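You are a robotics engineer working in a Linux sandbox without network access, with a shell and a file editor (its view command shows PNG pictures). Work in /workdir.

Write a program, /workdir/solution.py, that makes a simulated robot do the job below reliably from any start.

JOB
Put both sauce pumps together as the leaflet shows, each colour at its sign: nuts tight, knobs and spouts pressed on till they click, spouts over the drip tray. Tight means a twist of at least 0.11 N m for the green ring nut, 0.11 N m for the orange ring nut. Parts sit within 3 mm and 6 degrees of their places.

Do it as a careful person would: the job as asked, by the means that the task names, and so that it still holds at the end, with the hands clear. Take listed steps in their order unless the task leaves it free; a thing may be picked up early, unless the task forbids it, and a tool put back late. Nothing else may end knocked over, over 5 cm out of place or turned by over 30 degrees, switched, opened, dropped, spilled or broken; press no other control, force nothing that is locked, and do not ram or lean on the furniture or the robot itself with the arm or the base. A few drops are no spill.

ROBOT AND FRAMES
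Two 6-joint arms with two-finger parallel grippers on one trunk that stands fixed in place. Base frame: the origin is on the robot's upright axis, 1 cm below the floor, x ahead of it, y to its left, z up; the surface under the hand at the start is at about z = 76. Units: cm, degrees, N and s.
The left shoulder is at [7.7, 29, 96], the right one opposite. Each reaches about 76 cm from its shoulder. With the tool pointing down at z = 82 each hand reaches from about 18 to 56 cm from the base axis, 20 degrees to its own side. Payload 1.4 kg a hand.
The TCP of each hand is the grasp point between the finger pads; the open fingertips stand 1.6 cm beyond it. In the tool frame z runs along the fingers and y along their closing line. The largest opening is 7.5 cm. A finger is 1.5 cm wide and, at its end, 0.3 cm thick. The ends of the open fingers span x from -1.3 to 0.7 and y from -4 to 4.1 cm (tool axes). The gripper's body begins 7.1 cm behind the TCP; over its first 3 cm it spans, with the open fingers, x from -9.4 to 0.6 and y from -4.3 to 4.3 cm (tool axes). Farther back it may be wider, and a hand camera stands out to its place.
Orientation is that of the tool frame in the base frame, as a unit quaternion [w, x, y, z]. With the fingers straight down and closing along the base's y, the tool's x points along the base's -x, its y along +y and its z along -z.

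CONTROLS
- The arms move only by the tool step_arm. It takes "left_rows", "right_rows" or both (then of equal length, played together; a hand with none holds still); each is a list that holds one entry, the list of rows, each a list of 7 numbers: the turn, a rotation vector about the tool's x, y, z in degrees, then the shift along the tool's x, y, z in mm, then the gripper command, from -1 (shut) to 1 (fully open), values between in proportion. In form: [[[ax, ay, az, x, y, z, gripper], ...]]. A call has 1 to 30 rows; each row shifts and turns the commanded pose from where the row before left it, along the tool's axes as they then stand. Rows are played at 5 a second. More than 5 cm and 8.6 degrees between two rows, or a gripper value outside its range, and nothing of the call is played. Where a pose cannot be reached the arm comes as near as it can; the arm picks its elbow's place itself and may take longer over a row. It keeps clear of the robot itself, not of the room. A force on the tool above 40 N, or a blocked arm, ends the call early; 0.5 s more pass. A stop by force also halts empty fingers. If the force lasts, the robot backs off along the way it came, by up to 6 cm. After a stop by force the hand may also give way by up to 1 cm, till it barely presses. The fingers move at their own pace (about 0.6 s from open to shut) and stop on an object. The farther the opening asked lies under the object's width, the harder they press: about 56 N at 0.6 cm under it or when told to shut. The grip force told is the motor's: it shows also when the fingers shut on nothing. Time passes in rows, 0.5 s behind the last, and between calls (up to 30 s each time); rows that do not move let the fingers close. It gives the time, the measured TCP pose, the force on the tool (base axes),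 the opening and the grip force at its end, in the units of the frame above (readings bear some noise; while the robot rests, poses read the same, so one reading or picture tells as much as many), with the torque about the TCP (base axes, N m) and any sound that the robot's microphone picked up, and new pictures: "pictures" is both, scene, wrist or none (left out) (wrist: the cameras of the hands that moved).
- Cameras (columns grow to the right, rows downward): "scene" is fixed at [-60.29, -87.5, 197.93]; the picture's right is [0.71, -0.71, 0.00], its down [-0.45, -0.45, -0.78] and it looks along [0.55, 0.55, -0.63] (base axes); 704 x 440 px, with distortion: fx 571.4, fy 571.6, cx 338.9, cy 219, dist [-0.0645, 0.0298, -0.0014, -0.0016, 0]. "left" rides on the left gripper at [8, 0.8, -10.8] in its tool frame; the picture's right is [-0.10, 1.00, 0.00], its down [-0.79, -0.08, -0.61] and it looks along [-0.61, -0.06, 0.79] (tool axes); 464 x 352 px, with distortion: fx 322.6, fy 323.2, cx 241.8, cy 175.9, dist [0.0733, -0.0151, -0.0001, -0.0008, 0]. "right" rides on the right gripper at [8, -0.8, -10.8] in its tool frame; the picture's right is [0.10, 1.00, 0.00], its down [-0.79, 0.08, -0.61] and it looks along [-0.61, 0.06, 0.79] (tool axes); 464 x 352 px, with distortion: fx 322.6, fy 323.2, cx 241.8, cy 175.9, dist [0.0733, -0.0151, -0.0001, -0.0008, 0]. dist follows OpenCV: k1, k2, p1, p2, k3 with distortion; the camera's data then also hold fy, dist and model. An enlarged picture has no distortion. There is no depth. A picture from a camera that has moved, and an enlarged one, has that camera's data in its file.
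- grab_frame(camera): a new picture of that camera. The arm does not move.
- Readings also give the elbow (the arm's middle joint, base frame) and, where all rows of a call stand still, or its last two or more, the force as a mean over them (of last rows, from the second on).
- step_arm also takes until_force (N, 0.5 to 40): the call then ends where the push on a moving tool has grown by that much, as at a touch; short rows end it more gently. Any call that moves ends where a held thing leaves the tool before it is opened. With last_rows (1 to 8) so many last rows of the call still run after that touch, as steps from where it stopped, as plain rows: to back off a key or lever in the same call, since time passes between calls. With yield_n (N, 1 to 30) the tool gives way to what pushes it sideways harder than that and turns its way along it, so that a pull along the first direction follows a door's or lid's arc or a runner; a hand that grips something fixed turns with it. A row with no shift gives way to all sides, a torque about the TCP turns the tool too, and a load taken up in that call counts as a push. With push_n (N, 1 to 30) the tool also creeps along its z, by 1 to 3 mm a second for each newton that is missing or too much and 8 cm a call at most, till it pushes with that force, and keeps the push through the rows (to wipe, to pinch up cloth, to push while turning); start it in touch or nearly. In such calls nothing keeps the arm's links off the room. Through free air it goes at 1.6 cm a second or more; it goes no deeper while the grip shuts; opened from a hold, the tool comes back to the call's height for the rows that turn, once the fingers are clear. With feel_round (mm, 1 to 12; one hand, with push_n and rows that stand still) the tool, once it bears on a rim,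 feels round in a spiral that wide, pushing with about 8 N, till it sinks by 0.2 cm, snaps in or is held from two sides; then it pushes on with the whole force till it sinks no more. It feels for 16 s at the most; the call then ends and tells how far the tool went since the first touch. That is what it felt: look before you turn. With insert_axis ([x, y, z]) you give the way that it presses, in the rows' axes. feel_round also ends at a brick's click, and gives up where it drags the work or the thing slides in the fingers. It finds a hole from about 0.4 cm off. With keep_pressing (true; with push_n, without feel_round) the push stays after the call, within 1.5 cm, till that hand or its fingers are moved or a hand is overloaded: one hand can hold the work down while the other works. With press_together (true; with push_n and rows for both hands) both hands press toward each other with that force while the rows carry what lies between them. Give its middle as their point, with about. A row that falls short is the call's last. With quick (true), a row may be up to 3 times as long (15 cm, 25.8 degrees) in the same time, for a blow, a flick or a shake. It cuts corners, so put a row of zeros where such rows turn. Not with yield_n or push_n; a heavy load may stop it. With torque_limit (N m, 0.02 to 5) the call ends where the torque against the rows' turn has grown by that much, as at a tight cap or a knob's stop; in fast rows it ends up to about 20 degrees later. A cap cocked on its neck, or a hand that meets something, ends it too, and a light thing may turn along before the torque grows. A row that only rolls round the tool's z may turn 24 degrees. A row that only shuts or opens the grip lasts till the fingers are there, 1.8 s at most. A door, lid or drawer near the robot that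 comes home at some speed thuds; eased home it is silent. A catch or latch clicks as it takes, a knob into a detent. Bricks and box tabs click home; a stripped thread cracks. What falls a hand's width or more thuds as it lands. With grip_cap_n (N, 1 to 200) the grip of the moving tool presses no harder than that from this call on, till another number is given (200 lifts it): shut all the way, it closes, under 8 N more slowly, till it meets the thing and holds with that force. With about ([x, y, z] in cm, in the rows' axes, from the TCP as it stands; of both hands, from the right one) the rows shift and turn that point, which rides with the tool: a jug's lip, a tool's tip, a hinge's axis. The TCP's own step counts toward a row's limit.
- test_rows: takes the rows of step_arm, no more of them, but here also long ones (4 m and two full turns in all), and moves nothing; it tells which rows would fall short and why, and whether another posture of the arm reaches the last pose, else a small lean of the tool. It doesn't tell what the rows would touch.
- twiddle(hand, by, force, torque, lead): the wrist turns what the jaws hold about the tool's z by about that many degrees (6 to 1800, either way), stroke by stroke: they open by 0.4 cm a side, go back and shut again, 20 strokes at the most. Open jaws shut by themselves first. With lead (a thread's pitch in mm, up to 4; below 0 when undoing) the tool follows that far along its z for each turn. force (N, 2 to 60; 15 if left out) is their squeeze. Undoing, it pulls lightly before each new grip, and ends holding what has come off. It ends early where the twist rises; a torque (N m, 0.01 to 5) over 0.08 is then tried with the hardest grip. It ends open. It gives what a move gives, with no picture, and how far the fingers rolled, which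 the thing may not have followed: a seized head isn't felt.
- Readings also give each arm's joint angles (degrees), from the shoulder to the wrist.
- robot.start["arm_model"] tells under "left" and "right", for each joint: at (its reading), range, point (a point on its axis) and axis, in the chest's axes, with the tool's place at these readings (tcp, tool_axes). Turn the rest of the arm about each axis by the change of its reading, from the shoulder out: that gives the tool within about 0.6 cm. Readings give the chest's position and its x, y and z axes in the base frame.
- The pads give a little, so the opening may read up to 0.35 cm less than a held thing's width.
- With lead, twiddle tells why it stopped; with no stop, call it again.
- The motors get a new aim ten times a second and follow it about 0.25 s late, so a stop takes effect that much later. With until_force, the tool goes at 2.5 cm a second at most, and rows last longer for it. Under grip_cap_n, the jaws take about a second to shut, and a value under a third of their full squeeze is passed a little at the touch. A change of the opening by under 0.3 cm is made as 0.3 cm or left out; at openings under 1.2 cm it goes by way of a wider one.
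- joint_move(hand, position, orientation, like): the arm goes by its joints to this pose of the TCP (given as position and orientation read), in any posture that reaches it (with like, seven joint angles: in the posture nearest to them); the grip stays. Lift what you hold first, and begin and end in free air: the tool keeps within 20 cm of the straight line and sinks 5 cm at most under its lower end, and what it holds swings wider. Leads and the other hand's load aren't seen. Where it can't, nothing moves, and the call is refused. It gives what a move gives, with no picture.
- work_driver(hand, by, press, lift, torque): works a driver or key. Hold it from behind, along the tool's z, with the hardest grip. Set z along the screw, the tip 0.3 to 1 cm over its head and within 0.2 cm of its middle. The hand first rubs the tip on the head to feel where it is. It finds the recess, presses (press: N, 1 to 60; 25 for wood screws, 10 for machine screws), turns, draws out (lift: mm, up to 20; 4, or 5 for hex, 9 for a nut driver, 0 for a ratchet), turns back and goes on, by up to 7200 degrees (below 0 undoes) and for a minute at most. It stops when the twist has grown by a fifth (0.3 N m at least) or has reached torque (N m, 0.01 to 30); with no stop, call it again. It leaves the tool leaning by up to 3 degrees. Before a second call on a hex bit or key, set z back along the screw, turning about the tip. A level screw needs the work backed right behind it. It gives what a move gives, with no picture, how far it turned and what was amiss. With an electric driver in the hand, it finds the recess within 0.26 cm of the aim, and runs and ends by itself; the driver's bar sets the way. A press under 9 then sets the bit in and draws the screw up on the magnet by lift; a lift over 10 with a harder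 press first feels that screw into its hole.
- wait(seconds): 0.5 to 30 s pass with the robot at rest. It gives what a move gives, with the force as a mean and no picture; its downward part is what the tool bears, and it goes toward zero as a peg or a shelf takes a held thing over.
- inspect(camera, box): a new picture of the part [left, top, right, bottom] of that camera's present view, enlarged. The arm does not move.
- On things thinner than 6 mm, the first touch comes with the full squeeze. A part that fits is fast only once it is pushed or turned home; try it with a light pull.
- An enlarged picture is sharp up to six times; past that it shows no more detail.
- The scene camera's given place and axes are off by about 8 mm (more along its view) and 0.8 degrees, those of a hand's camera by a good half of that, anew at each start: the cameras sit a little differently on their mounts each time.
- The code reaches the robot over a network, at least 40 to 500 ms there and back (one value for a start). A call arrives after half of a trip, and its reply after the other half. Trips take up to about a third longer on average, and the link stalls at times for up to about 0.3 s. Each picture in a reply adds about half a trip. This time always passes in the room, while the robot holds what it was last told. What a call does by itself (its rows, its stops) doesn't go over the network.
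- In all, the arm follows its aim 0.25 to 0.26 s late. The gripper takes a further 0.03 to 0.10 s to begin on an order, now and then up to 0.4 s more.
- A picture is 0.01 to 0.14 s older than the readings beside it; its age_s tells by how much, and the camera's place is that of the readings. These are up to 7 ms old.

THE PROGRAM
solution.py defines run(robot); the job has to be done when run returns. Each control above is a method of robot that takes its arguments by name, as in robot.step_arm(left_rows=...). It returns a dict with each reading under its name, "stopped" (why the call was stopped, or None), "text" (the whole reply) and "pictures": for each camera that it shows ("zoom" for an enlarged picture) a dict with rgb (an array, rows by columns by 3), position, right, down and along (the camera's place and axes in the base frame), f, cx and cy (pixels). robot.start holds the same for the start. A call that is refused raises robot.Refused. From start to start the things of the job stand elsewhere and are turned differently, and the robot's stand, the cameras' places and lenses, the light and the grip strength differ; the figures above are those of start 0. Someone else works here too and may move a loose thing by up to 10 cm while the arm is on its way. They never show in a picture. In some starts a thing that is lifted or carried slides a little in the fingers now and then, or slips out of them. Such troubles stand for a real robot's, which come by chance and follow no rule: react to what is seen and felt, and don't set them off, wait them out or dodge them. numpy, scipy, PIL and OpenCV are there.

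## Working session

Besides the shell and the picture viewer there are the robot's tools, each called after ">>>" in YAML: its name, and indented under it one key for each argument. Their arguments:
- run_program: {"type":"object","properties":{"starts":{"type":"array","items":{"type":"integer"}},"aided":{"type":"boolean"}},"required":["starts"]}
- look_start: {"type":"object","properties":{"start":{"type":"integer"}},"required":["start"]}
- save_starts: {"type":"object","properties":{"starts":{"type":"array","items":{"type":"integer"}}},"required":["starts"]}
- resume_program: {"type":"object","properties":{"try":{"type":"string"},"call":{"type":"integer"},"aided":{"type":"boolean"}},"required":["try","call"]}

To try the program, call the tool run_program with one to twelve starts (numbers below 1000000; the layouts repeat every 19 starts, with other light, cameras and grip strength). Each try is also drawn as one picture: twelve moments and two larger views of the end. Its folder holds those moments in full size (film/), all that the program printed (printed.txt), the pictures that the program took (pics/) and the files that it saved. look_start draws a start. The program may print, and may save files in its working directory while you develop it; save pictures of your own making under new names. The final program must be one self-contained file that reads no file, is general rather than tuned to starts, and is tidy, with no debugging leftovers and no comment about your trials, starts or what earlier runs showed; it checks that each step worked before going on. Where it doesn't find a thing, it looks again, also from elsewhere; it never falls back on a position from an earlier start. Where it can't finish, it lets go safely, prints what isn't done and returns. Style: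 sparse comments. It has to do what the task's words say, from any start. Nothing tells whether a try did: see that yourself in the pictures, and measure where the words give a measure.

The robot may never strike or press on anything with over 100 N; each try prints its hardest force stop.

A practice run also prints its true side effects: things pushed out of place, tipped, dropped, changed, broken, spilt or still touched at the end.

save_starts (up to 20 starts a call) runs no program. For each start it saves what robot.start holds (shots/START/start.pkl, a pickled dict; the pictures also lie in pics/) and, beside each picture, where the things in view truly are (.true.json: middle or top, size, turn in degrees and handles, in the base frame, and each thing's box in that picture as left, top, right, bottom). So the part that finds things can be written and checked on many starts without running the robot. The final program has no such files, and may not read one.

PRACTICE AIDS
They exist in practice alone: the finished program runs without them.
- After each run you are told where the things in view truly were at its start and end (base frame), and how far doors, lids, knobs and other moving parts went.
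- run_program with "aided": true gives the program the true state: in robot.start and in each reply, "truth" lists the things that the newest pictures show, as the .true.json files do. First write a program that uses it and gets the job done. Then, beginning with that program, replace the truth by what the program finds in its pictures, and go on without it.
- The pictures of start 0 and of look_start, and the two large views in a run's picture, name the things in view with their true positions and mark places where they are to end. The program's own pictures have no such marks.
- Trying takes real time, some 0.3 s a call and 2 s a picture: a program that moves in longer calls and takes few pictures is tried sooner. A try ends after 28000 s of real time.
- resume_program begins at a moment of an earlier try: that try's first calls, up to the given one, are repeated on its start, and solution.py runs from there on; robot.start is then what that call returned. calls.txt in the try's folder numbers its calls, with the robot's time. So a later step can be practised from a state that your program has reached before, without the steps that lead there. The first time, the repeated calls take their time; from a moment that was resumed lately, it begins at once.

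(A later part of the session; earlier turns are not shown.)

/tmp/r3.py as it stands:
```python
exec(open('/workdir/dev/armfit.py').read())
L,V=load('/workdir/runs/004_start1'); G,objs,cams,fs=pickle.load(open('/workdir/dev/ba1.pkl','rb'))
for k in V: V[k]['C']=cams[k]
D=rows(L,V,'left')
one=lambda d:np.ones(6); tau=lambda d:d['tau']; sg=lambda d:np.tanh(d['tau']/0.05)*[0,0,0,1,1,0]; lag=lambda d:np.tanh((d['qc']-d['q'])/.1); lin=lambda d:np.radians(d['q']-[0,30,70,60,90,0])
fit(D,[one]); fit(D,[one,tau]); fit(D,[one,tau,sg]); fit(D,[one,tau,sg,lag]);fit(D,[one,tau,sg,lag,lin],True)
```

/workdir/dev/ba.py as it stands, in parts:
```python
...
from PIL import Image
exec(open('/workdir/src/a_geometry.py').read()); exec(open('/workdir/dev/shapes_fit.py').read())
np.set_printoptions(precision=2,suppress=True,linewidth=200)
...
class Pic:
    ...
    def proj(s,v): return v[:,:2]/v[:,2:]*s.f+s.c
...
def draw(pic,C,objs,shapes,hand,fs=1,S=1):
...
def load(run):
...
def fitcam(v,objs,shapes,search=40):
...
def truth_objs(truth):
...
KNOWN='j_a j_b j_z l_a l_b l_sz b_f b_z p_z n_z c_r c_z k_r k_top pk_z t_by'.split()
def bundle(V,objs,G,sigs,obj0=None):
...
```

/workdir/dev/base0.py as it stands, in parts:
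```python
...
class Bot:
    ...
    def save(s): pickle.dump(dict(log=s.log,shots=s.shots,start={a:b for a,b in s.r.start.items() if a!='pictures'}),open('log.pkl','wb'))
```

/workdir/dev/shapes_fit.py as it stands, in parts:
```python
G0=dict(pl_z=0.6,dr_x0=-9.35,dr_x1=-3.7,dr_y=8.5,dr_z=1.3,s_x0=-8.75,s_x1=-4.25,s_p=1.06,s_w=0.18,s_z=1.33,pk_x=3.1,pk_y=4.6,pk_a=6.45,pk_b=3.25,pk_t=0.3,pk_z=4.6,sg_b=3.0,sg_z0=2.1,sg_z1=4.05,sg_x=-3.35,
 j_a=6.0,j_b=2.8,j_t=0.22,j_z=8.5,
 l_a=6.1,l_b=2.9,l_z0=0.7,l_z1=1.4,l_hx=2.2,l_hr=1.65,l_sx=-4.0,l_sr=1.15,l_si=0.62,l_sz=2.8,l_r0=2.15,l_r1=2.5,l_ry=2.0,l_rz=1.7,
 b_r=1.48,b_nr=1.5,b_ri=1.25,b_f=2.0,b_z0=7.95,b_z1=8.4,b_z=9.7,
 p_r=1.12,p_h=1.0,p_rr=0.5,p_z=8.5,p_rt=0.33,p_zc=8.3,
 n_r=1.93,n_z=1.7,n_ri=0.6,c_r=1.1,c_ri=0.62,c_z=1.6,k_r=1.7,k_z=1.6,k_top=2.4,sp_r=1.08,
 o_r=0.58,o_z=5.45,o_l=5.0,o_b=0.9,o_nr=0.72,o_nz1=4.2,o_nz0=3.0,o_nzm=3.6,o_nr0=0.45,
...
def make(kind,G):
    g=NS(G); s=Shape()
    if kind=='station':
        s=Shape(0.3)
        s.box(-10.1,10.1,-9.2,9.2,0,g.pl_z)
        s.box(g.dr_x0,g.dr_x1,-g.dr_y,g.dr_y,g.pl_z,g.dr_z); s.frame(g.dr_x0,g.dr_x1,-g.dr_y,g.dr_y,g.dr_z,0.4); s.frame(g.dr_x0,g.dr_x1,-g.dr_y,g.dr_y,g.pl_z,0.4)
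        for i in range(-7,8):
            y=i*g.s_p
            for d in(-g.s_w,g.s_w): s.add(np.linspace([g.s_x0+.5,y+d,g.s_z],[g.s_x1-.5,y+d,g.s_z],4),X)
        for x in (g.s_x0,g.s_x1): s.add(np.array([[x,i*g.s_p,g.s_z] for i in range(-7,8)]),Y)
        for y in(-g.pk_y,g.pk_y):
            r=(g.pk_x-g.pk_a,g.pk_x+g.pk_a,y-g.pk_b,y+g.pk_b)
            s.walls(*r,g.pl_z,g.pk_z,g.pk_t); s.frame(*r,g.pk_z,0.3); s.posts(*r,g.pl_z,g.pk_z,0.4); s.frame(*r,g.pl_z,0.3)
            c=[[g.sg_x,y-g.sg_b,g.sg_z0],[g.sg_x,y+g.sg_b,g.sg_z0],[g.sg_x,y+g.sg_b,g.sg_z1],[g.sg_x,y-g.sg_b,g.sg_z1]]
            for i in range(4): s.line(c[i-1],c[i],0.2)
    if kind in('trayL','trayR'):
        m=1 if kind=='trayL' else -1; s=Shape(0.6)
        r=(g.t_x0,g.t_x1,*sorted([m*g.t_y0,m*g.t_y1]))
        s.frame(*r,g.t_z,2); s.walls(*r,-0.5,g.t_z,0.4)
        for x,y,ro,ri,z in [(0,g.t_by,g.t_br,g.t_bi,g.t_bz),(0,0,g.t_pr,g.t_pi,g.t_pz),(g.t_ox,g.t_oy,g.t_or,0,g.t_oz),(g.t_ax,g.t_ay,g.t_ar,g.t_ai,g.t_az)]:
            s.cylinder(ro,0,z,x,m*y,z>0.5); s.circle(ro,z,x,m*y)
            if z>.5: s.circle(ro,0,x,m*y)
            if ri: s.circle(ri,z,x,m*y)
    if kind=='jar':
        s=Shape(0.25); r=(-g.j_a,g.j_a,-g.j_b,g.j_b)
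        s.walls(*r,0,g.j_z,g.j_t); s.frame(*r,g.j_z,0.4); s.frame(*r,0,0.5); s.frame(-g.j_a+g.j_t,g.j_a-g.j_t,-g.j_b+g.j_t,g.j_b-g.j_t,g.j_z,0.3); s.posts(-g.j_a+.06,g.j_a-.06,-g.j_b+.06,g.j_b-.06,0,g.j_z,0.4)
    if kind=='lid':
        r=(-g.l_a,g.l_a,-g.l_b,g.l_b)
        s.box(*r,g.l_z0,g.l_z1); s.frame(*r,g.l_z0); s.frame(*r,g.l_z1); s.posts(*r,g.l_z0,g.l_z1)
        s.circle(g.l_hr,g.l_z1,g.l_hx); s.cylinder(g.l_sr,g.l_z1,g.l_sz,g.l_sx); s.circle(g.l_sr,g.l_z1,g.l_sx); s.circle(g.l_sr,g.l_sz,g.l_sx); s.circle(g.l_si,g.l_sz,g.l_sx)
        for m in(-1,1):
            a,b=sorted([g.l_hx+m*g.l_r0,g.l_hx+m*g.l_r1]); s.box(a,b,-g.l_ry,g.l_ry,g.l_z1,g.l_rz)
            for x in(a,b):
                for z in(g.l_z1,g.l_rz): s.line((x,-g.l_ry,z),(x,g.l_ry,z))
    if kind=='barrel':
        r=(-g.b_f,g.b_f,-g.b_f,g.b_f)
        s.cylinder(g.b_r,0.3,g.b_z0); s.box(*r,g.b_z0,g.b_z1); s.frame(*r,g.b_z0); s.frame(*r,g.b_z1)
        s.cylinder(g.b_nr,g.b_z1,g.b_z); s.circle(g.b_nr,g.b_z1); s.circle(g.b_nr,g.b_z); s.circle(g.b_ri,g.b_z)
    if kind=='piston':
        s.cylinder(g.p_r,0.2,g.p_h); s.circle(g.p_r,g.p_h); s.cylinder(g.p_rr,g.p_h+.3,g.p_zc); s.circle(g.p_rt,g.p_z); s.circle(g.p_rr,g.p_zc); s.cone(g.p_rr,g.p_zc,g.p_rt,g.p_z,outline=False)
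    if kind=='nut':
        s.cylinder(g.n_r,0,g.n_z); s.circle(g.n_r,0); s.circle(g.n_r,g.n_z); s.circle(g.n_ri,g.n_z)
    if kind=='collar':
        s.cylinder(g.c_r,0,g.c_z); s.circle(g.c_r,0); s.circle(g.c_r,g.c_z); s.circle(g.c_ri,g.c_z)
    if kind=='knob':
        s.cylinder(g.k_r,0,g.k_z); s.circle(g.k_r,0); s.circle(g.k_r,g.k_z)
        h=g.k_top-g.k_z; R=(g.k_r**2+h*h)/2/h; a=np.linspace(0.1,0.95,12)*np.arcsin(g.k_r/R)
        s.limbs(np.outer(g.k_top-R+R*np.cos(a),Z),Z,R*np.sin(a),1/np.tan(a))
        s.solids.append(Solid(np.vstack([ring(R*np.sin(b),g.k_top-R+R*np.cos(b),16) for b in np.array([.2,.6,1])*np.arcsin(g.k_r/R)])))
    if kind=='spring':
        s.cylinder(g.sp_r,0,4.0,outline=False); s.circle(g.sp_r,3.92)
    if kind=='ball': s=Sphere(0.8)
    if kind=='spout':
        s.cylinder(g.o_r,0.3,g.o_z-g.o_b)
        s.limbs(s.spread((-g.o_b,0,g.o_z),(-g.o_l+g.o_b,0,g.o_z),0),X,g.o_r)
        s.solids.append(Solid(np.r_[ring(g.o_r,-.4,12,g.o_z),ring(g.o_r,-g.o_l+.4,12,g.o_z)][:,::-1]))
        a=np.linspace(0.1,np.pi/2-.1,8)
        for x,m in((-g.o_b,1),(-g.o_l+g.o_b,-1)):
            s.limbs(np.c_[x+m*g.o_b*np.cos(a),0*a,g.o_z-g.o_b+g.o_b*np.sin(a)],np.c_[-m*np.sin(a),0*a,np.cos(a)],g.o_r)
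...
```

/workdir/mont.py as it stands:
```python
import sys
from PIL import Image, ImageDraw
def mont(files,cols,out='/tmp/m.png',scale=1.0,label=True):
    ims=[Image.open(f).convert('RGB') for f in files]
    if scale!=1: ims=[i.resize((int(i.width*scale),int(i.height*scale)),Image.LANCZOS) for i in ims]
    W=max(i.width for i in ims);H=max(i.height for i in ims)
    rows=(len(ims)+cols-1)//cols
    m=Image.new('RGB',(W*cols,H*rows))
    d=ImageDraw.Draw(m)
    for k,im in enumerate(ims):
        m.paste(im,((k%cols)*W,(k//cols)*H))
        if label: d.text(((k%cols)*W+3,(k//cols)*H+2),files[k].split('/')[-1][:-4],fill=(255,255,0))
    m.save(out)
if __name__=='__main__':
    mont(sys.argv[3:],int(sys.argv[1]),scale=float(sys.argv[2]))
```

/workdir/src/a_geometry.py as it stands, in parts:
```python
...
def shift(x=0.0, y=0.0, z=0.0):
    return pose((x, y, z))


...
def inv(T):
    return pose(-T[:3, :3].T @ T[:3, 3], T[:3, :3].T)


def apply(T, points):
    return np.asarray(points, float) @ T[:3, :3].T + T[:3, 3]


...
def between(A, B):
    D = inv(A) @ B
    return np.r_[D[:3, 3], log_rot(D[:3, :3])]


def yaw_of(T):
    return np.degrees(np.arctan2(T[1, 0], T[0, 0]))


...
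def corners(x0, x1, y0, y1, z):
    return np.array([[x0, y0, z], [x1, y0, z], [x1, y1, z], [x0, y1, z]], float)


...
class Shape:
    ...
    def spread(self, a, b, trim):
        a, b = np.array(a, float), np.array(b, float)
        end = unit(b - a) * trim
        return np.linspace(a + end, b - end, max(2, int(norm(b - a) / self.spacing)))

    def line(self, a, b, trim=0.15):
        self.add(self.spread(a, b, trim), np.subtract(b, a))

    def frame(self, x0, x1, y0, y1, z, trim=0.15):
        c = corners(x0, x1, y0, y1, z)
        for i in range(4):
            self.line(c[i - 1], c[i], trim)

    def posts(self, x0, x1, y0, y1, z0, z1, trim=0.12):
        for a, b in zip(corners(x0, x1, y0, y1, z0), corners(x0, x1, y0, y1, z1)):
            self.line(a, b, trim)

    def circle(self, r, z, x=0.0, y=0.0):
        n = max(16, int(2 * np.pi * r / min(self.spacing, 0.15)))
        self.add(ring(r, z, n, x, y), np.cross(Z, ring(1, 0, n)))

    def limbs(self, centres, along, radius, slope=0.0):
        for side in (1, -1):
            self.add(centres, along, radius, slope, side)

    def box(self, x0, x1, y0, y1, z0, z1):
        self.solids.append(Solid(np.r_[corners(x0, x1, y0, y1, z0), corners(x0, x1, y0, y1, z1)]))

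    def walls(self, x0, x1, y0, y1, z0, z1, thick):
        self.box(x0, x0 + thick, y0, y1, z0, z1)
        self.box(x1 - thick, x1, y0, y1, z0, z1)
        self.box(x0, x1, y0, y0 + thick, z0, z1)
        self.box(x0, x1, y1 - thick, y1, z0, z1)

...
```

```bash
cd /workdir && cat runs/006_start1/printed.txt | sed 's/  */ /g'
```

```text
dq/cm [ 0. -0.02 2.3 -2.28 0. 0. ] [-0.77 -1.6 0.38]
0.2 [ 0.04 -0.03 -0.16] [ 0.05 -0.04 -0.26] [ 0.11 -0.06 -0.47] [ 0.13 0.01 -0.71]
0.4 [ 0. 0.03 -0.4 ] [ 0. 0.08 -0.85] [ 0.01 0.05 -1.09] [ 0.06 0.04 -1.43]
0.8 [ 0.09 0.05 -0.86] [-0.03 0.1 -1.8 ] [ 0.05 0.02 -2.5 ] [ 0.01 0.03 -3.41]
VAR 0 mean [-0.28 0.93 -0.43 0.8 -0.59 -0.31] [-0.39 -0.29 -0.6 ] sd [0.08 0.79 0.31 0.12 0.11 0.11] [0.1 0.07 0.72]
dq/cm [ 0. -0.04 2.35 -2.3 0. 0. ] [-0.78 -1.59 0.37]
0.2 [-0.04 -0.01 -0.26] [-0.08 0.02 -0.5 ] [-0.02 -0.02 -0.56] [-0.02 -0.01 -0.79]
0.4 [ 0.03 -0.03 -0.39] [-0.01 -0.02 -0.82] [-0.06 -0.01 -1.3 ] [-0.08 0.01 -1.71]
0.8 [ 0.03 -0.01 -0.85] [-0.06 0.03 -1.65] [ 0.02 -0.02 -2.2 ] [-0.01 -0.02 -3.03]
VAR 1 mean [-0.2 1.17 -0.6 0.88 -0.65 -0.19] [-0.34 -0.25 -0.73] sd [0.09 0.21 0.36 0.26 0.19 0.11] [0.04 0.03 0.05]
above p [38.57 43.6 78.92] e [0.07 0.1 0.62] lag [-0.12 1.08 -0.11 -0.36 -0.02 0.11] F [-0.6 0.1 0.2] [0.01 0.04 0.02] tau [ 0.13 0.06 0.2 0.17 0.08 -0.02]
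d1 p [38.5 43.58 77.91] e [0. 0.08 0.61] lag [-0.15 1.11 -0.21 -0.43 0.05 0.07] F [-0.1 -0.1 1. ] [-0.03 0.03 0. ] tau [-0.02 -0.27 -0.08 0.11 -0.01 -0. ]
d2 p [38.59 43.6 77.48] e [0.09 0.1 0.68] lag [-0.14 1.05 0.09 -0.67 0.05 0.09] F [-0.1 0.5 0.6] [-0.01 0.08 0. ] tau [ 0.18 -0.14 -0.05 0.08 0.11 0.02]
d3 p [38.67 43.61 77.01] e [0.17 0.11 0.71] lag [-0.13 1.06 0.18 -0.66 0.09 0.1 ] F [ 0.1 -0.4 0.8] [-0.01 0.04 0.02] tau [-0.12 -0.22 -0.07 0.08 -0.05 -0.04]
d4 p [38.64 43.57 76.51] e [0.14 0.07 0.71] lag [-0.07 1.06 0.16 -0.75 0.05 0.16] F [-1. -0.4 0.1] [0.01 0.05 0.01] tau [ 0.02 0.22 0.45 0.31 0.02 -0.03]
d5 p [38.69 43.58 76.4 ] e [0.19 0.08 1.1 ] lag [-0.05 1.52 0.42 -1.47 0.05 0.07] F [-0.2 -0.2 5.5] [-0.01 0.07 -0.01] tau [-0.05 -1.72 -0.71 0.35 0.08 0. ]
d6 p [38.68 43.61 76.38] e [0.18 0.11 1.58] lag [-0.11 2.19 0.56 -2.27 0.05 0.12] F [-0.5 -1.1 6.4] [-0.05 0.03 -0.05] tau [-0.34 -1.92 -0.64 0.5 -0.08 0. ]
d7 p [38.69 43.6 76.36] e [0.19 0.1 2.06] lag [-0.09 2.86 0.68 -3.07 0.05 0.14] F [-2.7 -0.1 10.7] [-0.05 -0.03 0. ] tau [ 0.33 -3.08 -0.71 1.03 0.24 -0. ]
d8 p [38.67 43.62 76.33] e [0.17 0.12 2.53] lag [-0.12 3.57 0.72 -3.81 0.05 0.11] F [-2.2 -2. 12.7] [-0.03 0.05 -0.01] tau [-0.36 -3.64 -0.88 1.22 -0.01 -0.08]
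up p [37.97 43.27 78.12] e [-0.53 -0.23 -0.68] lag [ 0.02 -0.85 -0.61 0.23 0.04 0.14] F [ 1.3 0.2 -1.1] [ 0. -0.08 0.01] tau [-0.1 0.05 -0.39 -0.44 -0.09 -0. ]
STOP stopped in row 14 (left hand): the force on the tool changed by as much as was asked; the commanded pose now lies on the row's line, as far along as the tool got
until p [38.63 43.61 76.43] e [0.13 0.11 2.63] lag [-0.13 3.77 0.63 -3.92 0.05 0.1 ] F [ 0.4 -0.6 0.7] [ 0.03 -0.01 0. ] tau [-0.25 -0.29 -0.2 -0.03 -0.08 -0.03]
stopped in row 14 (left hand): the force on the tool changed by as much as was asked; the commanded pose now lies on the row's line, as far along as the tool got ['time_s: 72.6', "left joints allow a turn about the tool's z of: [100.0, -140.0]", "stopped in row 14 (left hand): the force on the tool changed by as much as was asked; the commanded pose now lies on the row's line, as far along as the tool got"]
still p [38.61 43.59 76.42] e [-0.02 -0.02 -0.01] lag [ 0.02 0.03 -0.09 0.06 -0. 0.02] F [-0.5 -0.1 0.9] [ 0.04 -0.08 -0.01] tau [ 0.03 -0.29 -0.03 0.07 0.04 0.01]
up2 p [38.08 43.34 77.48] e [-0.55 -0.27 -0.95] lag [ 0.09 -1.13 -0.84 0.74 0.04 -0.03] F [ 1.2 -0.3 -2. ] [ 0. -0.04 0.02] tau [-0.24 0.43 -0.12 -0.37 -0.16 -0.03]
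dn p [38.66 43.56 77.33] e [ 0.03 -0.05 0.4 ] lag [ 0.11 0.71 -0.13 -0.33 -0.03 -0.01] F [0. 0.3 1.2] [0.01 0.06 0. ] tau [ 0.1 -0.37 -0.19 0.07 0.09 0.01]
push p [38.68 43.54 76.33] e [ 0.05 -0.07 -0.6 ] lag [ 0.16 -0.62 -0.53 1.4 -0.03 -0.07] F [-2.1 -1.1 12.6] [-0.03 0.04 -0.05] tau [-0.13 -3.69 -1.04 1.1 0.12 0. ]
None ['time_s: 80.0', "left joints allow a turn about the tool's z of: [100.0, -140.0]"]
still p [38.68 43.54 76.33] e [0. 0. 0.] lag [0. 0. 0. 0. 0. 0.] F [-1.1 -0.5 12. ] [-0.01 0.07 -0.01] tau [-0.02 -3.69 -1.38 0.82 0.18 -0.01]
up4 p [38.01 43.29 77.04] e [-0.67 -0.25 -3.29] lag [-0.02 -4.06 -2.11 4.57 0.03 0.1 ] F [ 0.7 -0.6 -1.3] [ 0.01 -0.01 0.01] tau [-0.28 0.33 0.01 -0.18 -0.15 -0.04]
above p [51.97 44.57 76.51] e [-0.03 0.57 -1.79] lag [-0.46 -2.64 0.05 2.35 -0.41 -0.59] F [1.3 0.2 0.8] [-0.02 0.03 0.01] tau [-0.09 -0.59 -0.68 -0.33 -0.04 -0.01]
d1 p [52.07 44.59 76.05] e [ 0.07 0.59 -1.25] lag [-0.44 -2.16 0.68 1.25 -0.42 -0.57] F [-2.8 1.1 6.9] [ 0. 0.07 -0.02] tau [ 0.9 -2.67 -0.96 0.06 0.24 0.07]
d2 p [52.06 44.59 76.03] e [ 0.06 0.59 -0.77] lag [-0.45 -1.51 0.82 0.46 -0.41 -0.57] F [-3.8 0.4 5.9] [-0.01 0.02 -0.05] tau [ 0.69 -2.02 -0.27 0.37 0.16 0.06]
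d3 p [52.06 44.6 76. ] e [ 0.06 0.6 -0.3 ] lag [-0.42 -0.87 0.93 -0.26 -0.53 -0.57] F [-5.9 0.3 9.2] [-0.04 -0.02 -0.02] tau [ 0.98 -3.17 -0.43 0.55 0.19 0.02]
d4 p [52.04 44.57 75.99] e [0.04 0.57 0.19] lag [-0.39 -0.16 0.96 -1. -0.55 -0.55] F [-7.8 0.1 12. ] [ 0.04 0.05 -0.06] tau [ 1.12 -4.05 -0.44 0.8 0.28 0.08]
d5 p [52.05 44.58 75.96] e [0.05 0.58 0.66] lag [-0.42 0.54 0.93 -1.53 -0.5 -0.55] F [-9. -0.7 16.3] [-0.01 0.03 -0.02] tau [ 0.97 -5.76 -1.09 0.78 0.14 -0.01]
d6 p [52.04 44.58 75.94] e [0.04 0.58 1.14] lag [-0.4 1.16 1.17 -2.53 -0.54 -0.56] F [-9.8 0. 17.8] [-0.03 0.07 -0.06] tau [ 1.37 -6.3 -1.25 0.84 0.25 0.05]
d7 p [52.03 44.61 75.91] e [0.03 0.61 1.61] lag [-0.44 1.84 1.24 -3.27 -0.52 -0.59] F [-12.7 -0.8 21.5] [-0.04 0.07 -0.08] tau [ 1.41 -7.41 -1.1 1.25 0.21 0.03]
d8 p [52.04 44.61 75.88] e [0.04 0.61 2.08] lag [-0.44 2.5 1.31 -4.01 -0.52 -0.59] F [-14.2 -0.9 23.7] [-0.04 0.08 -0.07] tau [ 1.59 -8.12 -1.13 1.42 0.25 0.02]
up p [52.03 44.55 76.14] e [ 0.03 0.55 -2.66] lag [-0.39 -3.75 -0.38 4.06 -0.51 -0.52] F [ 3.1 1.4 -0.3] [0.04 0.01 0. ] tau [ 0.19 -0.54 -1.23 -0.76 0.11 0.08]
STOP stopped in row 4 (left hand): the force on the tool changed by as much as was asked; the commanded pose now lies on the row's line, as far along as the tool got
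until p [52.01 44.66 76.12] e [0.01 0.66 2.32] lag [-0.5 2.99 0.96 -3.88 -0.53 -0.63] F [ 1.1 -0.5 0. ] [0. 0. 0.03] tau [-0.36 -0.17 -0.34 -0.2 -0.12 -0.05]
stopped in row 4 (left hand): the force on the tool changed by as much as was asked; the commanded pose now lies on the row's line, as far along as the tool got ['time_s: 101.0', "left joints allow a turn about the tool's z of: [100.0, -140.0]", "stopped in row 4 (left hand): the force on the tool changed by as much as was asked; the commanded pose now lies on the row's line, as far along as the tool got"]
still p [52.01 44.66 76.12] e [0. 0. 0.] lag [0. 0. 0. 0. 0. 0.] F [ 0.1 -0.8 -0.1] [0. 0.07 0. ] tau [-0.38 0.15 0.16 0.11 -0.11 -0.03]
up2 p [51.43 44.47 76.74] e [-0.58 -0.19 -1.38] lag [ 0.02 -1.42 -0.69 0.77 -0.13 0.12] F [ 0. 1.2 -1.7] [ 0.02 -0.03 0.01] tau [ 0.56 0.67 0.28 -0. 0.22 0.05]
dn p [51.88 44.62 76.87] e [-0.13 -0.04 0.25] lag [ 0.02 0.44 -0.04 -0.64 -0.11 0.1 ] F [-0.5 -0.1 0.2] [-0.02 0.04 -0.02] tau [ 0.01 0.05 0.18 0.15 -0.01 0. ]
push p [52.47 44.75 76.04] e [ 0.46 0.09 -0.58] lag [ 0.09 -2.38 3.49 -2.57 -0.14 0.41] F [-8.9 -1.5 9.9] [-0.06 0.01 -0.04] tau [ 0.58 -2.82 0.69 1.38 0.02 -0.05]
None ['time_s: 108.5', "left joints allow a turn about the tool's z of: [100.0, -140.0]"]
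still p [52.47 44.75 76.04] e [0. 0. 0.] lag [0. 0. 0. 0. 0. 0.] F [-8.9 -0.5 9.9] [-0.02 0.02 -0.02] tau [ 1.06 -2.89 0.56 1.3 0.23 -0.01]
up4 p [52.6 44.48 76.72] e [ 0.13 -0.27 -3.32] lag [ 0.35 -4.07 -1.33 5.29 -0.01 -0.01] F [ 0.2 -0.3 -1.6] [ 0. -0.05 0. ] tau [-0.17 0.68 0.36 0.05 -0.05 -0.01]
 
```

```bash
cd /workdir
ls runs/005_start1/s_*; python3 mont.py 3 1 $(ls runs/005_start1/s_*_z?.png | head -9)
```

```text
runs/005_start1/s_51l_st.png
runs/005_start1/s_51l_st_z0.png
runs/005_start1/s_51l_st_z1.png
runs/005_start1/s_51l_st_z2.png
runs/005_start1/s_52l_st.png
runs/005_start1/s_52l_st_z0.png
runs/005_start1/s_52l_st_z1.png
runs/005_start1/s_52l_st_z2.png
runs/005_start1/s_53l_st.png
runs/005_start1/s_53l_st_z0.png
runs/005_start1/s_53l_st_z1.png
runs/005_start1/s_53l_st_z2.png
runs/005_start1/s_54l_st.png
runs/005_start1/s_54l_st_z0.png
runs/005_start1/s_54l_st_z1.png
runs/005_start1/s_54l_st_z2.png
runs/005_start1/s_55l_st.png
runs/005_start1/s_55l_st_z0.png
runs/005_start1/s_55l_st_z1.png
runs/005_start1/s_55l_st_z2.png
```

View /tmp/m.png

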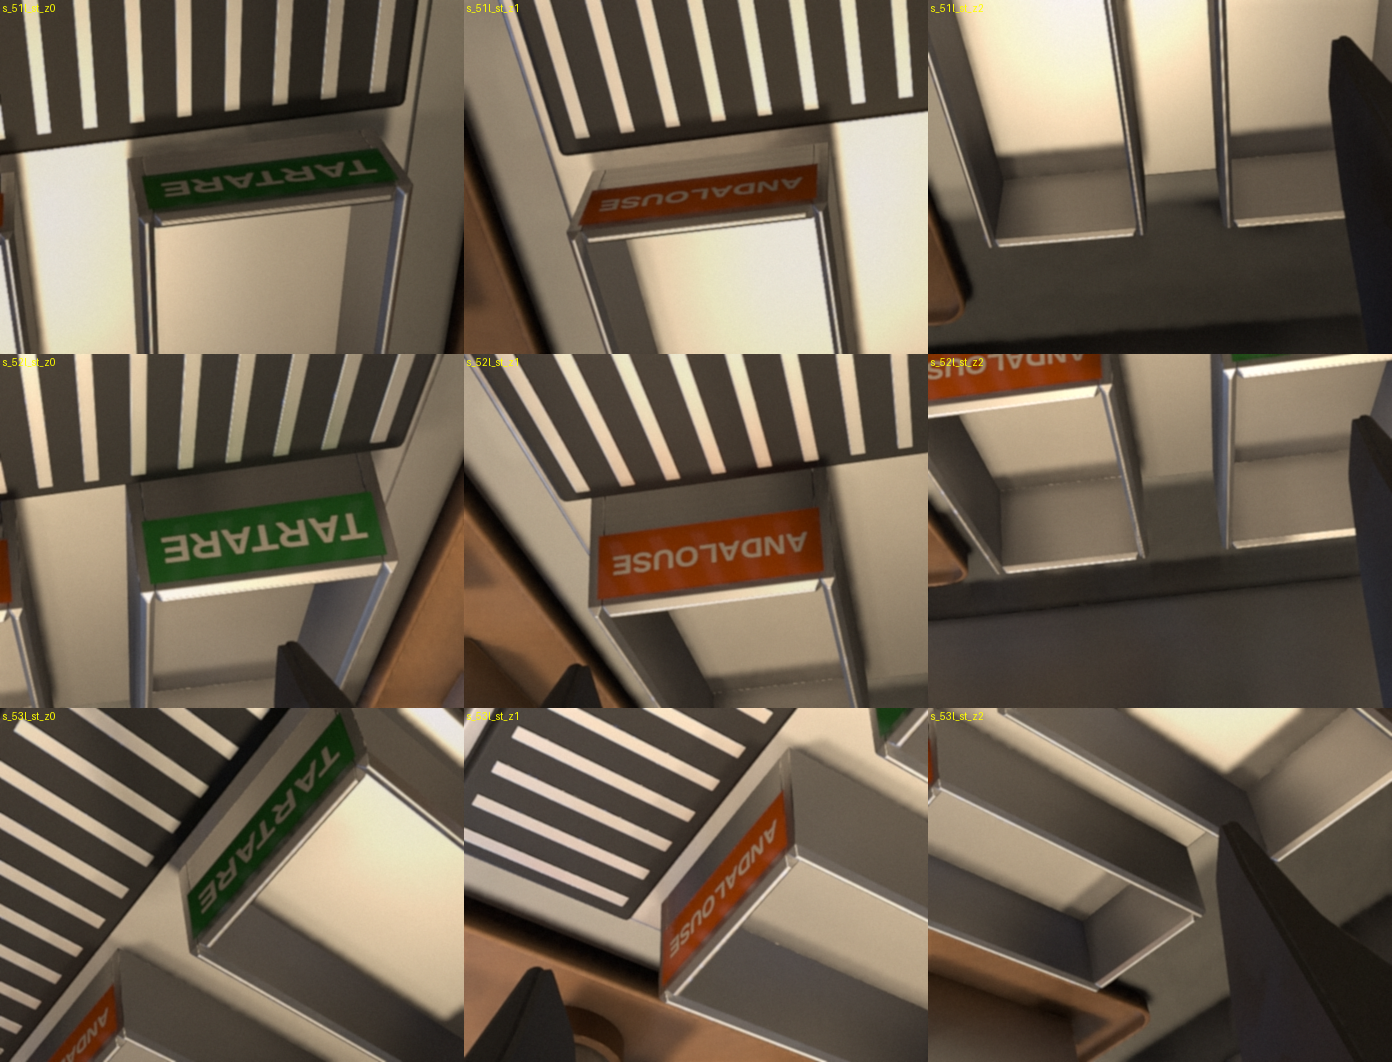

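```bash
cd /workdir && python3 - <<'E'
s=open('dev/shapes_fit.py').read()
s=s.replace("s.walls(*r,0,g.j_z,g.j_t); s.frame(*r,g.j_z,0.4)","[s.box(*sorted([m*g.j_a,m*(g.j_a-g.j_t)]),-g.j_b+.2,g.j_b-.2,0,g.j_z) or s.box(-g.j_a+.2,g.j_a-.2,*sorted([m*g.j_b,m*(g.j_b-g.j_t)]),0,g.j_z) for m in(1,-1)]; s.frame(*r,g.j_z,0.4)")
s=s.replace("s.posts(-g.j_a+.06,g.j_a-.06,-g.j_b+.06,g.j_b-.06,0,g.j_z,0.4)","[s.limbs(s.spread(c,c+g.j_z*Z,.4),Z,g.j_c) for c in corners(-g.j_a+g.j_c,g.j_a-g.j_c,-g.j_b+g.j_c,g.j_b-g.j_c,0)]")
s=s.replace("j_t=0.22,","j_t=0.3,j_c=0.3,j_z0=0.0,").replace("s.frame(*r,0,0.5)","s.frame(*r,g.j_z0,0.5)")
s=s.replace("s.circle(g.n_r,0)","s.circle(g.n_r,g.n_z0)").replace("s.circle(g.c_r,0)","s.circle(g.c_r,g.c_z0)").replace("s.circle(g.k_r,0)","s.circle(g.k_r,g.k_z0)").replace("s.circle(ro,0,x,m*y)","s.circle(ro,g.t_z0,x,m*y)").replace("s.circle(g.n_ri,g.n_z)","s.circle(g.n_ri,g.n_zi)").replace("s.circle(g.c_ri,g.c_z)","s.circle(g.c_ri,g.c_zi)").replace("s.circle(g.b_ri,g.b_z)","s.circle(g.b_ri,g.b_zi)").replace("s.circle(g.l_si,g.l_sz,","s.circle(g.l_si,g.l_szi,").replace("s.circle(g.l_hr,g.l_z1,","s.circle(g.l_hr,g.l_hz,").replace("s.circle(g.sp_r,3.92)","s.circle(g.sp_r,g.sp_z)")
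s=s.replace("n_r=1.93,","n_r=1.93,n_z0=0.,c_z0=0.,k_z0=0.,t_z0=0.,n_zi=1.7,c_zi=1.6,b_zi=9.7,l_szi=2.8,l_hz=1.5,sp_z=3.95,")
open('dev/shapes_fit.py','w').write(s)
E
cat > /tmp/r4.py <<'E'
exec(open('/workdir/dev/ba.py').read())
L,V=load('/workdir/runs/004_start1'); obj0=truth_objs(L['start']['truth'])
G,objs,cams,fs=pickle.load(open('/workdir/dev/ba1.pkl','rb'))
for v in V.values():
    if v['h']=='right': v['hand']=(shift(-0.5,0.05)@v['hand'][0],v['hand'][1])
rd=lambda run,i:Pic(np.array(Image.open(f'/workdir/runs/{run}/pics/{i:03d}_zoom.png')),json.load(open(f'/workdir/runs/{run}/pics/{i:03d}_zoom.json')))
pics=[rd('002_start1',i) for i in range(7,12)]
V['sc']=dict(C0=cams['sc'],pics=pics,h='scene',hand=None)
for k in V: V[k]['C']=shift(z=0.07)@cams[k]
for k in G:
    if 'z' in k.split('_')[1] or k in('p_h','k_top'): G[k]+=0.07
G={**G0,**G}
G.update(pk_y=4.7,pk_b=3.3,pk_a=6.5,pk_x=3.2,s_x1=-4.25,s_x0=-8.85,dr_y=8.6,dr_x0=-9.35,dr_x1=-3.75,sg_b=2.95,sg_x=-3.3,sg_z0=2.15,sg_z1=4.05,pl_z=.6,p_r=1.12,p_h=1.1,l_r1=2.5,l_hr=1.65,l_hx=2.2,c_ri=.65,n_ri=.55,b_ri=1.25,o_nz1=4.3)
G0.update({k:v for k,v in G.items() if k not in KNOWN})
objs['station']=obj0['station']
shapes={k:make(k,G) for k,_ in objs.values()}
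ids=sorted(int(f.split('/')[-1][:3]) for f in glob.glob('/workdir/runs/005_start1/pics/*zoom.png'))
for j in range(5):
    ps=[rd('005_start1',i) for i in ids[4*j:4*j+4]]
    V[f'5{j}']=v=dict(C=ps[0].T0,C0=ps[0].T0,pics=ps,h='left',hand=V['01l']['hand']); print(fitcam(v,objs,shapes),between(v['C0'],v['C'])*[1,1,1,57,57,57])
for k in ['01l','02l','03l','04l','05l','06l','07l','08l','11l','14l','35r','36r','37r','38r','39r']:
    v=V[k]; v['C']=v['C0']; print(k,fitcam(v,objs,shapes).round(2),end=' ')
fs=bundle(V,objs,G,[2.5,2.5,2,2,2,2,1.5,1.5,1.5,1.5,1.5,1.2,1.2,1.2,1.2,1,1,1],obj0)
print({k:round(float(v),2) for k,v in G.items()})
pickle.dump((G,objs,{k:v['C'] for k,v in V.items()},fs),open('/workdir/dev/ba2.pkl','wb'))
print(objs['station'][1][:3,3],yaw_of(objs['station'][1]))
shapes={k:make(k,G) for k,_ in objs.values()}
ims=[draw(p,V[k]['C'],objs,shapes,V[k]['hand']) for k in('50','51','52') for p in V[k]['pics'][1:]]
Image.fromarray(np.vstack([np.hstack(ims[i:i+3]) for i in(0,3,6)])).save('/tmp/m.png')
E
time python3 /tmp/r4.py | sed 's/np.float64//g' | tail -12;  sed -i 's/ba1/ba2/; s/,lin\],True)/,lin])/' /tmp/r3.py; python3 /tmp/r3.py
```

```text
1.5 76929 0.418 {'left': (1.0009), 'right': (1.0054), 'scene': (1.002)}
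1.5 77905 0.416 {'left': (1.0004), 'right': (1.005), 'scene': (1.0021)}
1.5 77146 0.405 {'left': (1.0001), 'right': (1.0049), 'scene': (1.002)}
1.2 76301 0.391 {'left': (1.0002), 'right': (1.0047), 'scene': (1.0017)}
1.2 75358 0.374 {'left': (1.0003), 'right': (1.0046), 'scene': (1.001)}
1.2 76323 0.372 {'left': (1.0003), 'right': (1.0045), 'scene': (1.0004)}
1.2 75396 0.361 {'left': (1.0002), 'right': (1.0044), 'scene': (0.9996)}
1 76303 0.363 {'left': (1.0002), 'right': (1.0043), 'scene': (0.9993)}
1 75828 0.354 {'left': (1.0002), 'right': (1.0041), 'scene': (0.999)}
1 76665 0.353 {'left': (1.0002), 'right': (1.0041), 'scene': (0.9988)}
{'pl_z': 0.92, 'dr_x0': -9.55, 'dr_x1': -3.86, 'dr_y': 8.56, 'dr_z': 1.57, 's_x0': -8.85, 's_x1': -4.25, 's_p': 1.06, 's_w': 0.16, 's_z': 1.43, 'pk_x': 3.37, 'pk_y': 4.79, 'pk_a': 6.48, 'pk_b': 3.27, 'pk_t': 0.3, 'pk_z': 4.54, 'sg_b': 2.99, 'sg_z0': 2.26, 'sg_z1': 4.25, 'sg_x': -3.14, 'j_a': 5.97, 'j_b': 2.79, 'j_t': 0.29, 'j_c': 0.28, 'j_z0': 0.11, 'j_z': 8.48, 'l_a': 6.08, 'l_b': 2.89, 'l_z0': 0.73, 'l_z1': 1.49, 'l_hx': 2.04, 'l_hr': 1.48, 'l_sx': -3.99, 'l_sr': 1.18, 'l_si': 0.75, 'l_sz': 2.79, 'l_r0': 2.26, 'l_r1': 2.27, 'l_ry': 2.0, 'l_rz': 2.03, 'b_r': 1.51, 'b_nr': 1.49, 'b_ri': 1.17, 'b_f': 2.0, 'b_z0': 7.88, 'b_z1': 8.3, 'b_z': 9.65, 'p_r': 1.25, 'p_h': 1.05, 'p_rr': 0.5, 'p_z': 8.53, 'p_rt': 0.35, 'p_zc': 8.38, 'n_r': 1.95, 'n_z0': 0.08, 'c_z0': 0.07, 'k_z0': 0.23, 't_z0': 0.07, 'n_zi': 1.73, 'c_zi': 1.62, 'b_zi': 9.63, 'l_szi': 2.83, 'l_hz': 1.56, 'sp_z': 4.01, 'n_z': 1.63, 'n_ri': 0.53, 'c_r': 1.1, 'c_ri': 0.58, 'c_z': 1.62, 'k_r': 1.69, 'k_z': 1.93, 'k_top': 2.4, 'sp_r': 1.09, 'o_r': 0.58, 'o_z': 5.59, 'o_l': 5.0, 'o_b': 1.08, 'o_nr': 0.69, 'o_nz1': 4.61, 'o_nz0': 3.16, 'o_nzm': 3.75, 'o_nr0': 0.42, 't_x0': -13.97, 't_x1':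 20.68, 't_y0': -11.28, 't_y1': 13.67, 't_z': 0.89, 't_br': 1.99, 't_bi': 1.64, 't_bz': 1.19, 't_by': -6.8, 't_pr': 1.59, 't_pi': 1.21, 't_pz': 1.0, 't_ox': 2.49, 't_oy': 10.39, 't_or': 1.01, 't_oz': 2.38, 't_ax': -8.99, 't_ay': -7.29, 't_ar': 1.02, 't_ai': 0.71, 't_az': 0.29}
[45.51  3.33 74.8 ] -3.6129375802931434
med res [0.15 0.17 0.18 0.26 0.22 0.28]
 mount [-0.07  0.09  0.19 -0.52  0.26  0.5 ]
[[ 0.38 -1.62  2.1  -2.59  0.26 -1.17]]
med res [0.15 0.13 0.15 0.25 0.23 0.27]
 mount [-0.06  0.03  0.28 -0.61  0.27  0.5 ]
[[ 0.41 -2.84  2.03 -2.42  0.29 -1.13]
 [ 0.    0.14 -0.02  0.55  0.5   0.  ]]
med res [0.15 0.13 0.13 0.25 0.24 0.29]
 mount [-0.05  0.04  0.29 -0.68  0.29  0.51]
[[ 0.41 -2.81  2.16 -2.49  0.29 -1.14]
 [ 0.    0.14 -0.03  0.33  0.06  0.  ]
 [ 0.    0.    0.    0.12  0.2   0.  ]]
med res [0.15 0.13 0.14 0.26 0.21 0.27]
 mount [-0.05  0.03  0.28 -0.65  0.27  0.49]
[[ 0.42 -2.86  2.13 -2.44  0.33 -1.1 ]
 [ 0.    0.14 -0.03  0.29  0.2   0.  ]
 [ 0.    0.    0.    0.12  0.19  0.  ]
 [-0.03 -0.05 -0.04 -0.06  0.07  0.04]]
med res [0.1  0.11 0.1  0.26 0.28 0.18]
 mount [-0.04  0.06  0.34 -0.67  0.29  0.53]
[[ 0.27 -0.69  3.07 -2.45  0.29 -1.14]
 [ 0.   -0.11 -0.15  0.7   0.07  0.  ]
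 [ 0.    0.    0.    0.07  0.23  0.  ]
 [-0.13 -0.04 -0.03 -0.05  0.05  0.  ]
 [ 0.71  1.51 -0.45 -0.21  0.04  0.16]]
real	2m35.577s
user	2m34.712s
sys	0m0.950s
```

View /tmp/m.png

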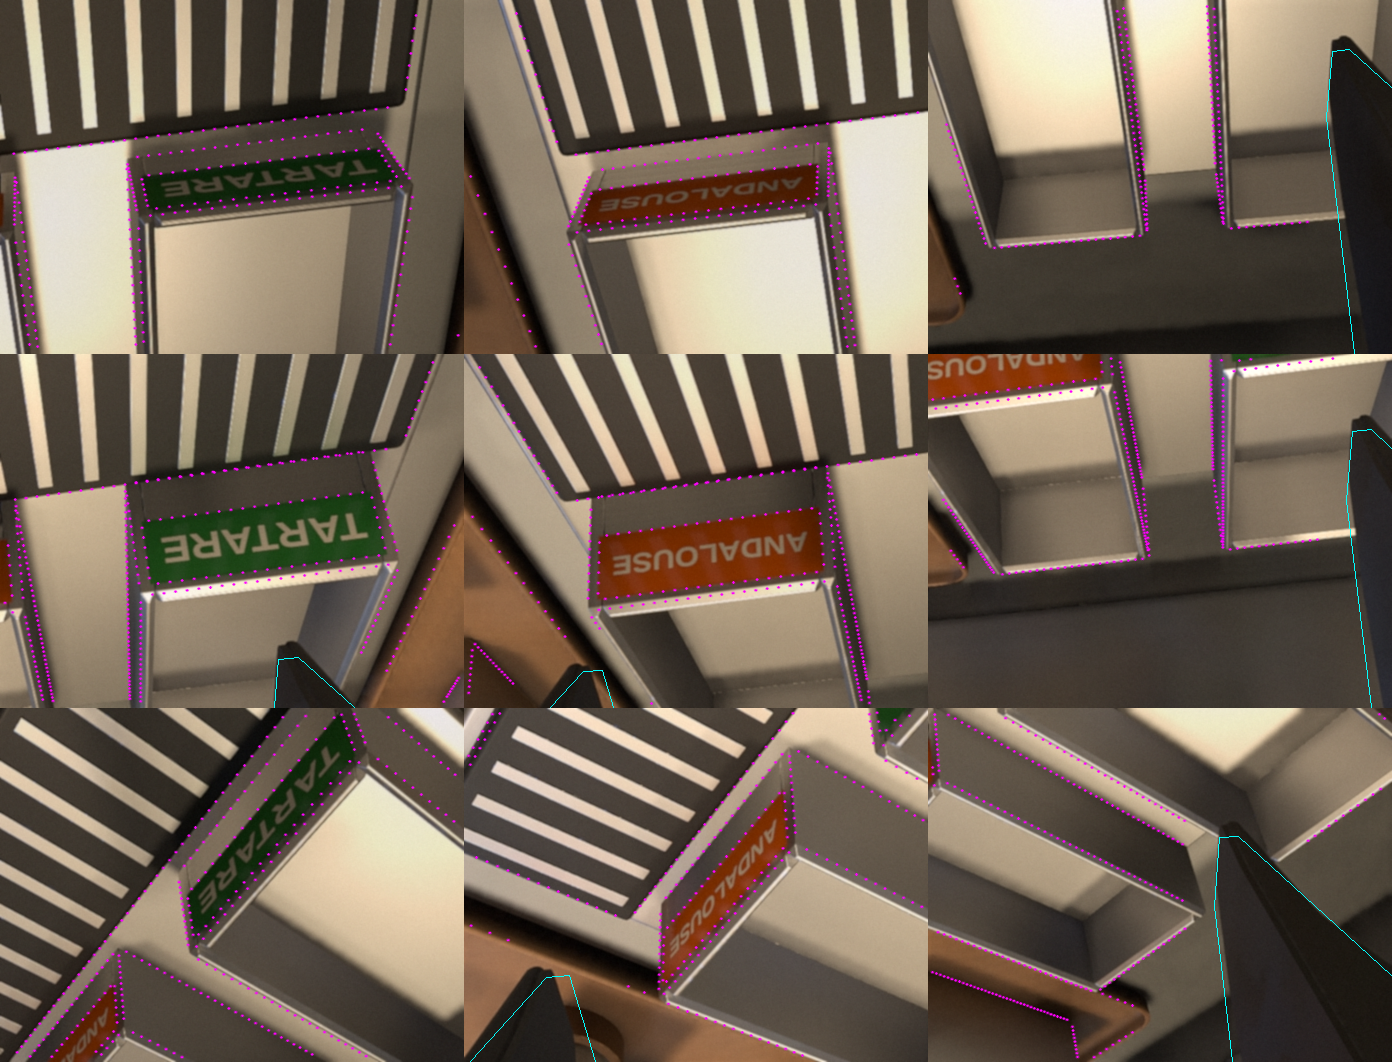

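```bash
cd /workdir && python3 - <<'E'
s=open('dev/shapes_fit.py').read()
s=s.replace("g.dr_y,g.pl_z,g.dr_z); s.frame","g.dr_y,g.pl_z,min(g.dr_z,g.s_z)); s.frame").replace("; s.frame(g.dr_x0,g.dr_x1,-g.dr_y,g.dr_y,g.pl_z,0.4)","")
s=s.replace("s.frame(g.dr_x0,g.dr_x1,-g.dr_y,g.dr_y,g.dr_z,0.4)","s.line((g.dr_x1,-8,g.dr_z),(g.dr_x1,8,g.dr_z))")
open('dev/shapes_fit.py','w').write(s)
s=open('/tmp/r4.py').read()
s=s.replace("pk_y=4.7,","pk_y=4.8,").replace("pk_x=3.2,","pk_x=3.3,").replace("sg_x=-3.3,sg_z0=2.15,sg_z1=4.05","sg_x=-3.2,sg_z0=2.25,sg_z1=4.2").replace("sg_b=2.95","sg_b=3.0")
s=s[:s.index("ims=[draw")]+'''
def rect(pic,C,T,z,x0,x1,y0,y1,S=55):
    xs,ys=np.meshgrid(np.arange(x0,x1,1/S),np.arange(y1,y0,-1/S)); P=np.c_[xs.ravel(),ys.ravel(),np.full(xs.size,z)]
    u=pic.proj(apply(inv(C)@T,P)).reshape(*xs.shape,2).astype(np.float32); im=cv2.remap(pic.rgb,u,None,cv2.INTER_CUBIC)
    im=(255*(im/255.)**0.7).astype(np.uint8)
    for x in np.arange(np.ceil(x0),x1,0.5):
        for y in np.arange(np.ceil(y0),y1,0.5): cv2.circle(im,(int(round((x-x0)*S)),int(round((y1-y)*S))),2 if x==0 or y==0 else 1 if x%1==0 and y%1==0 else 0,(255,0,255),-1)
    return im
T=objs['lidL'][1];S=objs['station'][1]
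ims=[rect(V['18l']['pics'][1],V['18l']['C'],T,1.5,-6.4,6.4,-3.2,3.2),rect(V['sc']['pics'][0],V['sc']['C'],T,1.5,-6.4,6.4,-3.2,3.2),
rect(V['50']['pics'][1],V['50']['C'],S,4.6,-6.4,6.4,1.2,8.6),rect(V['52']['pics'][3],V['52']['C'],S,4.6,-2.4,10.4,-8.6,-1.2)]
w=min(i.shape[1] for i in ims)
Image.fromarray(np.vstack([np.hstack([i[:min(ims[k].shape[0],ims[k+1].shape[0]),:w] for i in ims[k:k+2]]) for k in(0,2)])).save('/tmp/m.png')
'''
open('/tmp/r4.py','w').write(s)
E
time python3 /tmp/r4.py | sed 's/np.float64//g' | tail -3 | cut -c1-900; python3 /tmp/r3.py | grep med
```

```text
1 76255 0.365 {'left': (1.0007), 'right': (1.0043), 'scene': (1.0043)}
{'pl_z': 0.91, 'dr_x0': -9.35, 'dr_x1': -3.86, 'dr_y': 8.6, 'dr_z': 1.55, 's_x0': -9.23, 's_x1': -3.84, 's_p': 1.06, 's_w': 0.17, 's_z': 1.5, 'pk_x': 3.41, 'pk_y': 4.8, 'pk_a': 6.52, 'pk_b': 3.28, 'pk_t': 0.3, 'pk_z': 4.47, 'sg_b': 2.99, 'sg_z0': 2.27, 'sg_z1': 4.26, 'sg_x': -3.15, 'j_a': 5.96, 'j_b': 2.79, 'j_t': 0.29, 'j_c': 0.26, 'j_z0': 0.13, 'j_z': 8.49, 'l_a': 6.08, 'l_b': 2.9, 'l_z0': 0.74, 'l_z1': 1.51, 'l_hx': 2.1, 'l_hr': 1.5, 'l_sx': -3.99, 'l_sr': 1.18, 'l_si': 0.75, 'l_sz': 2.8, 'l_r0': 2.21, 'l_r1': 2.33, 'l_ry': 2.0, 'l_rz': 1.93, 'b_r': 1.51, 'b_nr': 1.49, 'b_ri': 1.17, 'b_f': 2.0, 'b_z0': 7.9, 'b_z1': 8.32, 'b_z': 9.67, 'p_r': 1.25, 'p_h': 1.07, 'p_rr': 0.5, 'p_z': 8.54, 'p_rt': 0.36, 'p_zc': 8.39, 'n_r': 1.95, 'n_z0': 0.09, 'c_z0': 0.09, 'k_z0': 0.24, 't_z0': 0.09, 'n_zi': 1.73, 'c_zi': 1.67, 'b_zi': 9.66, 'l_szi': 2.85, 'l_hz': 1.55, 'sp_z': 4.03, 'n_z': 1.64, 'n_ri': 
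[45.52  3.34 74.8 ] -3.603606756570146
med res [0.13 0.16 0.16 0.25 0.21 0.23]
med res [0.15 0.15 0.16 0.28 0.21 0.27]
med res [0.15 0.15 0.15 0.27 0.24 0.29]
med res [0.16 0.18 0.13 0.28 0.18 0.25]
med res [0.1  0.14 0.08 0.24 0.25 0.16]
real	2m32.448s
user	2m32.004s
sys	0m0.803s
```

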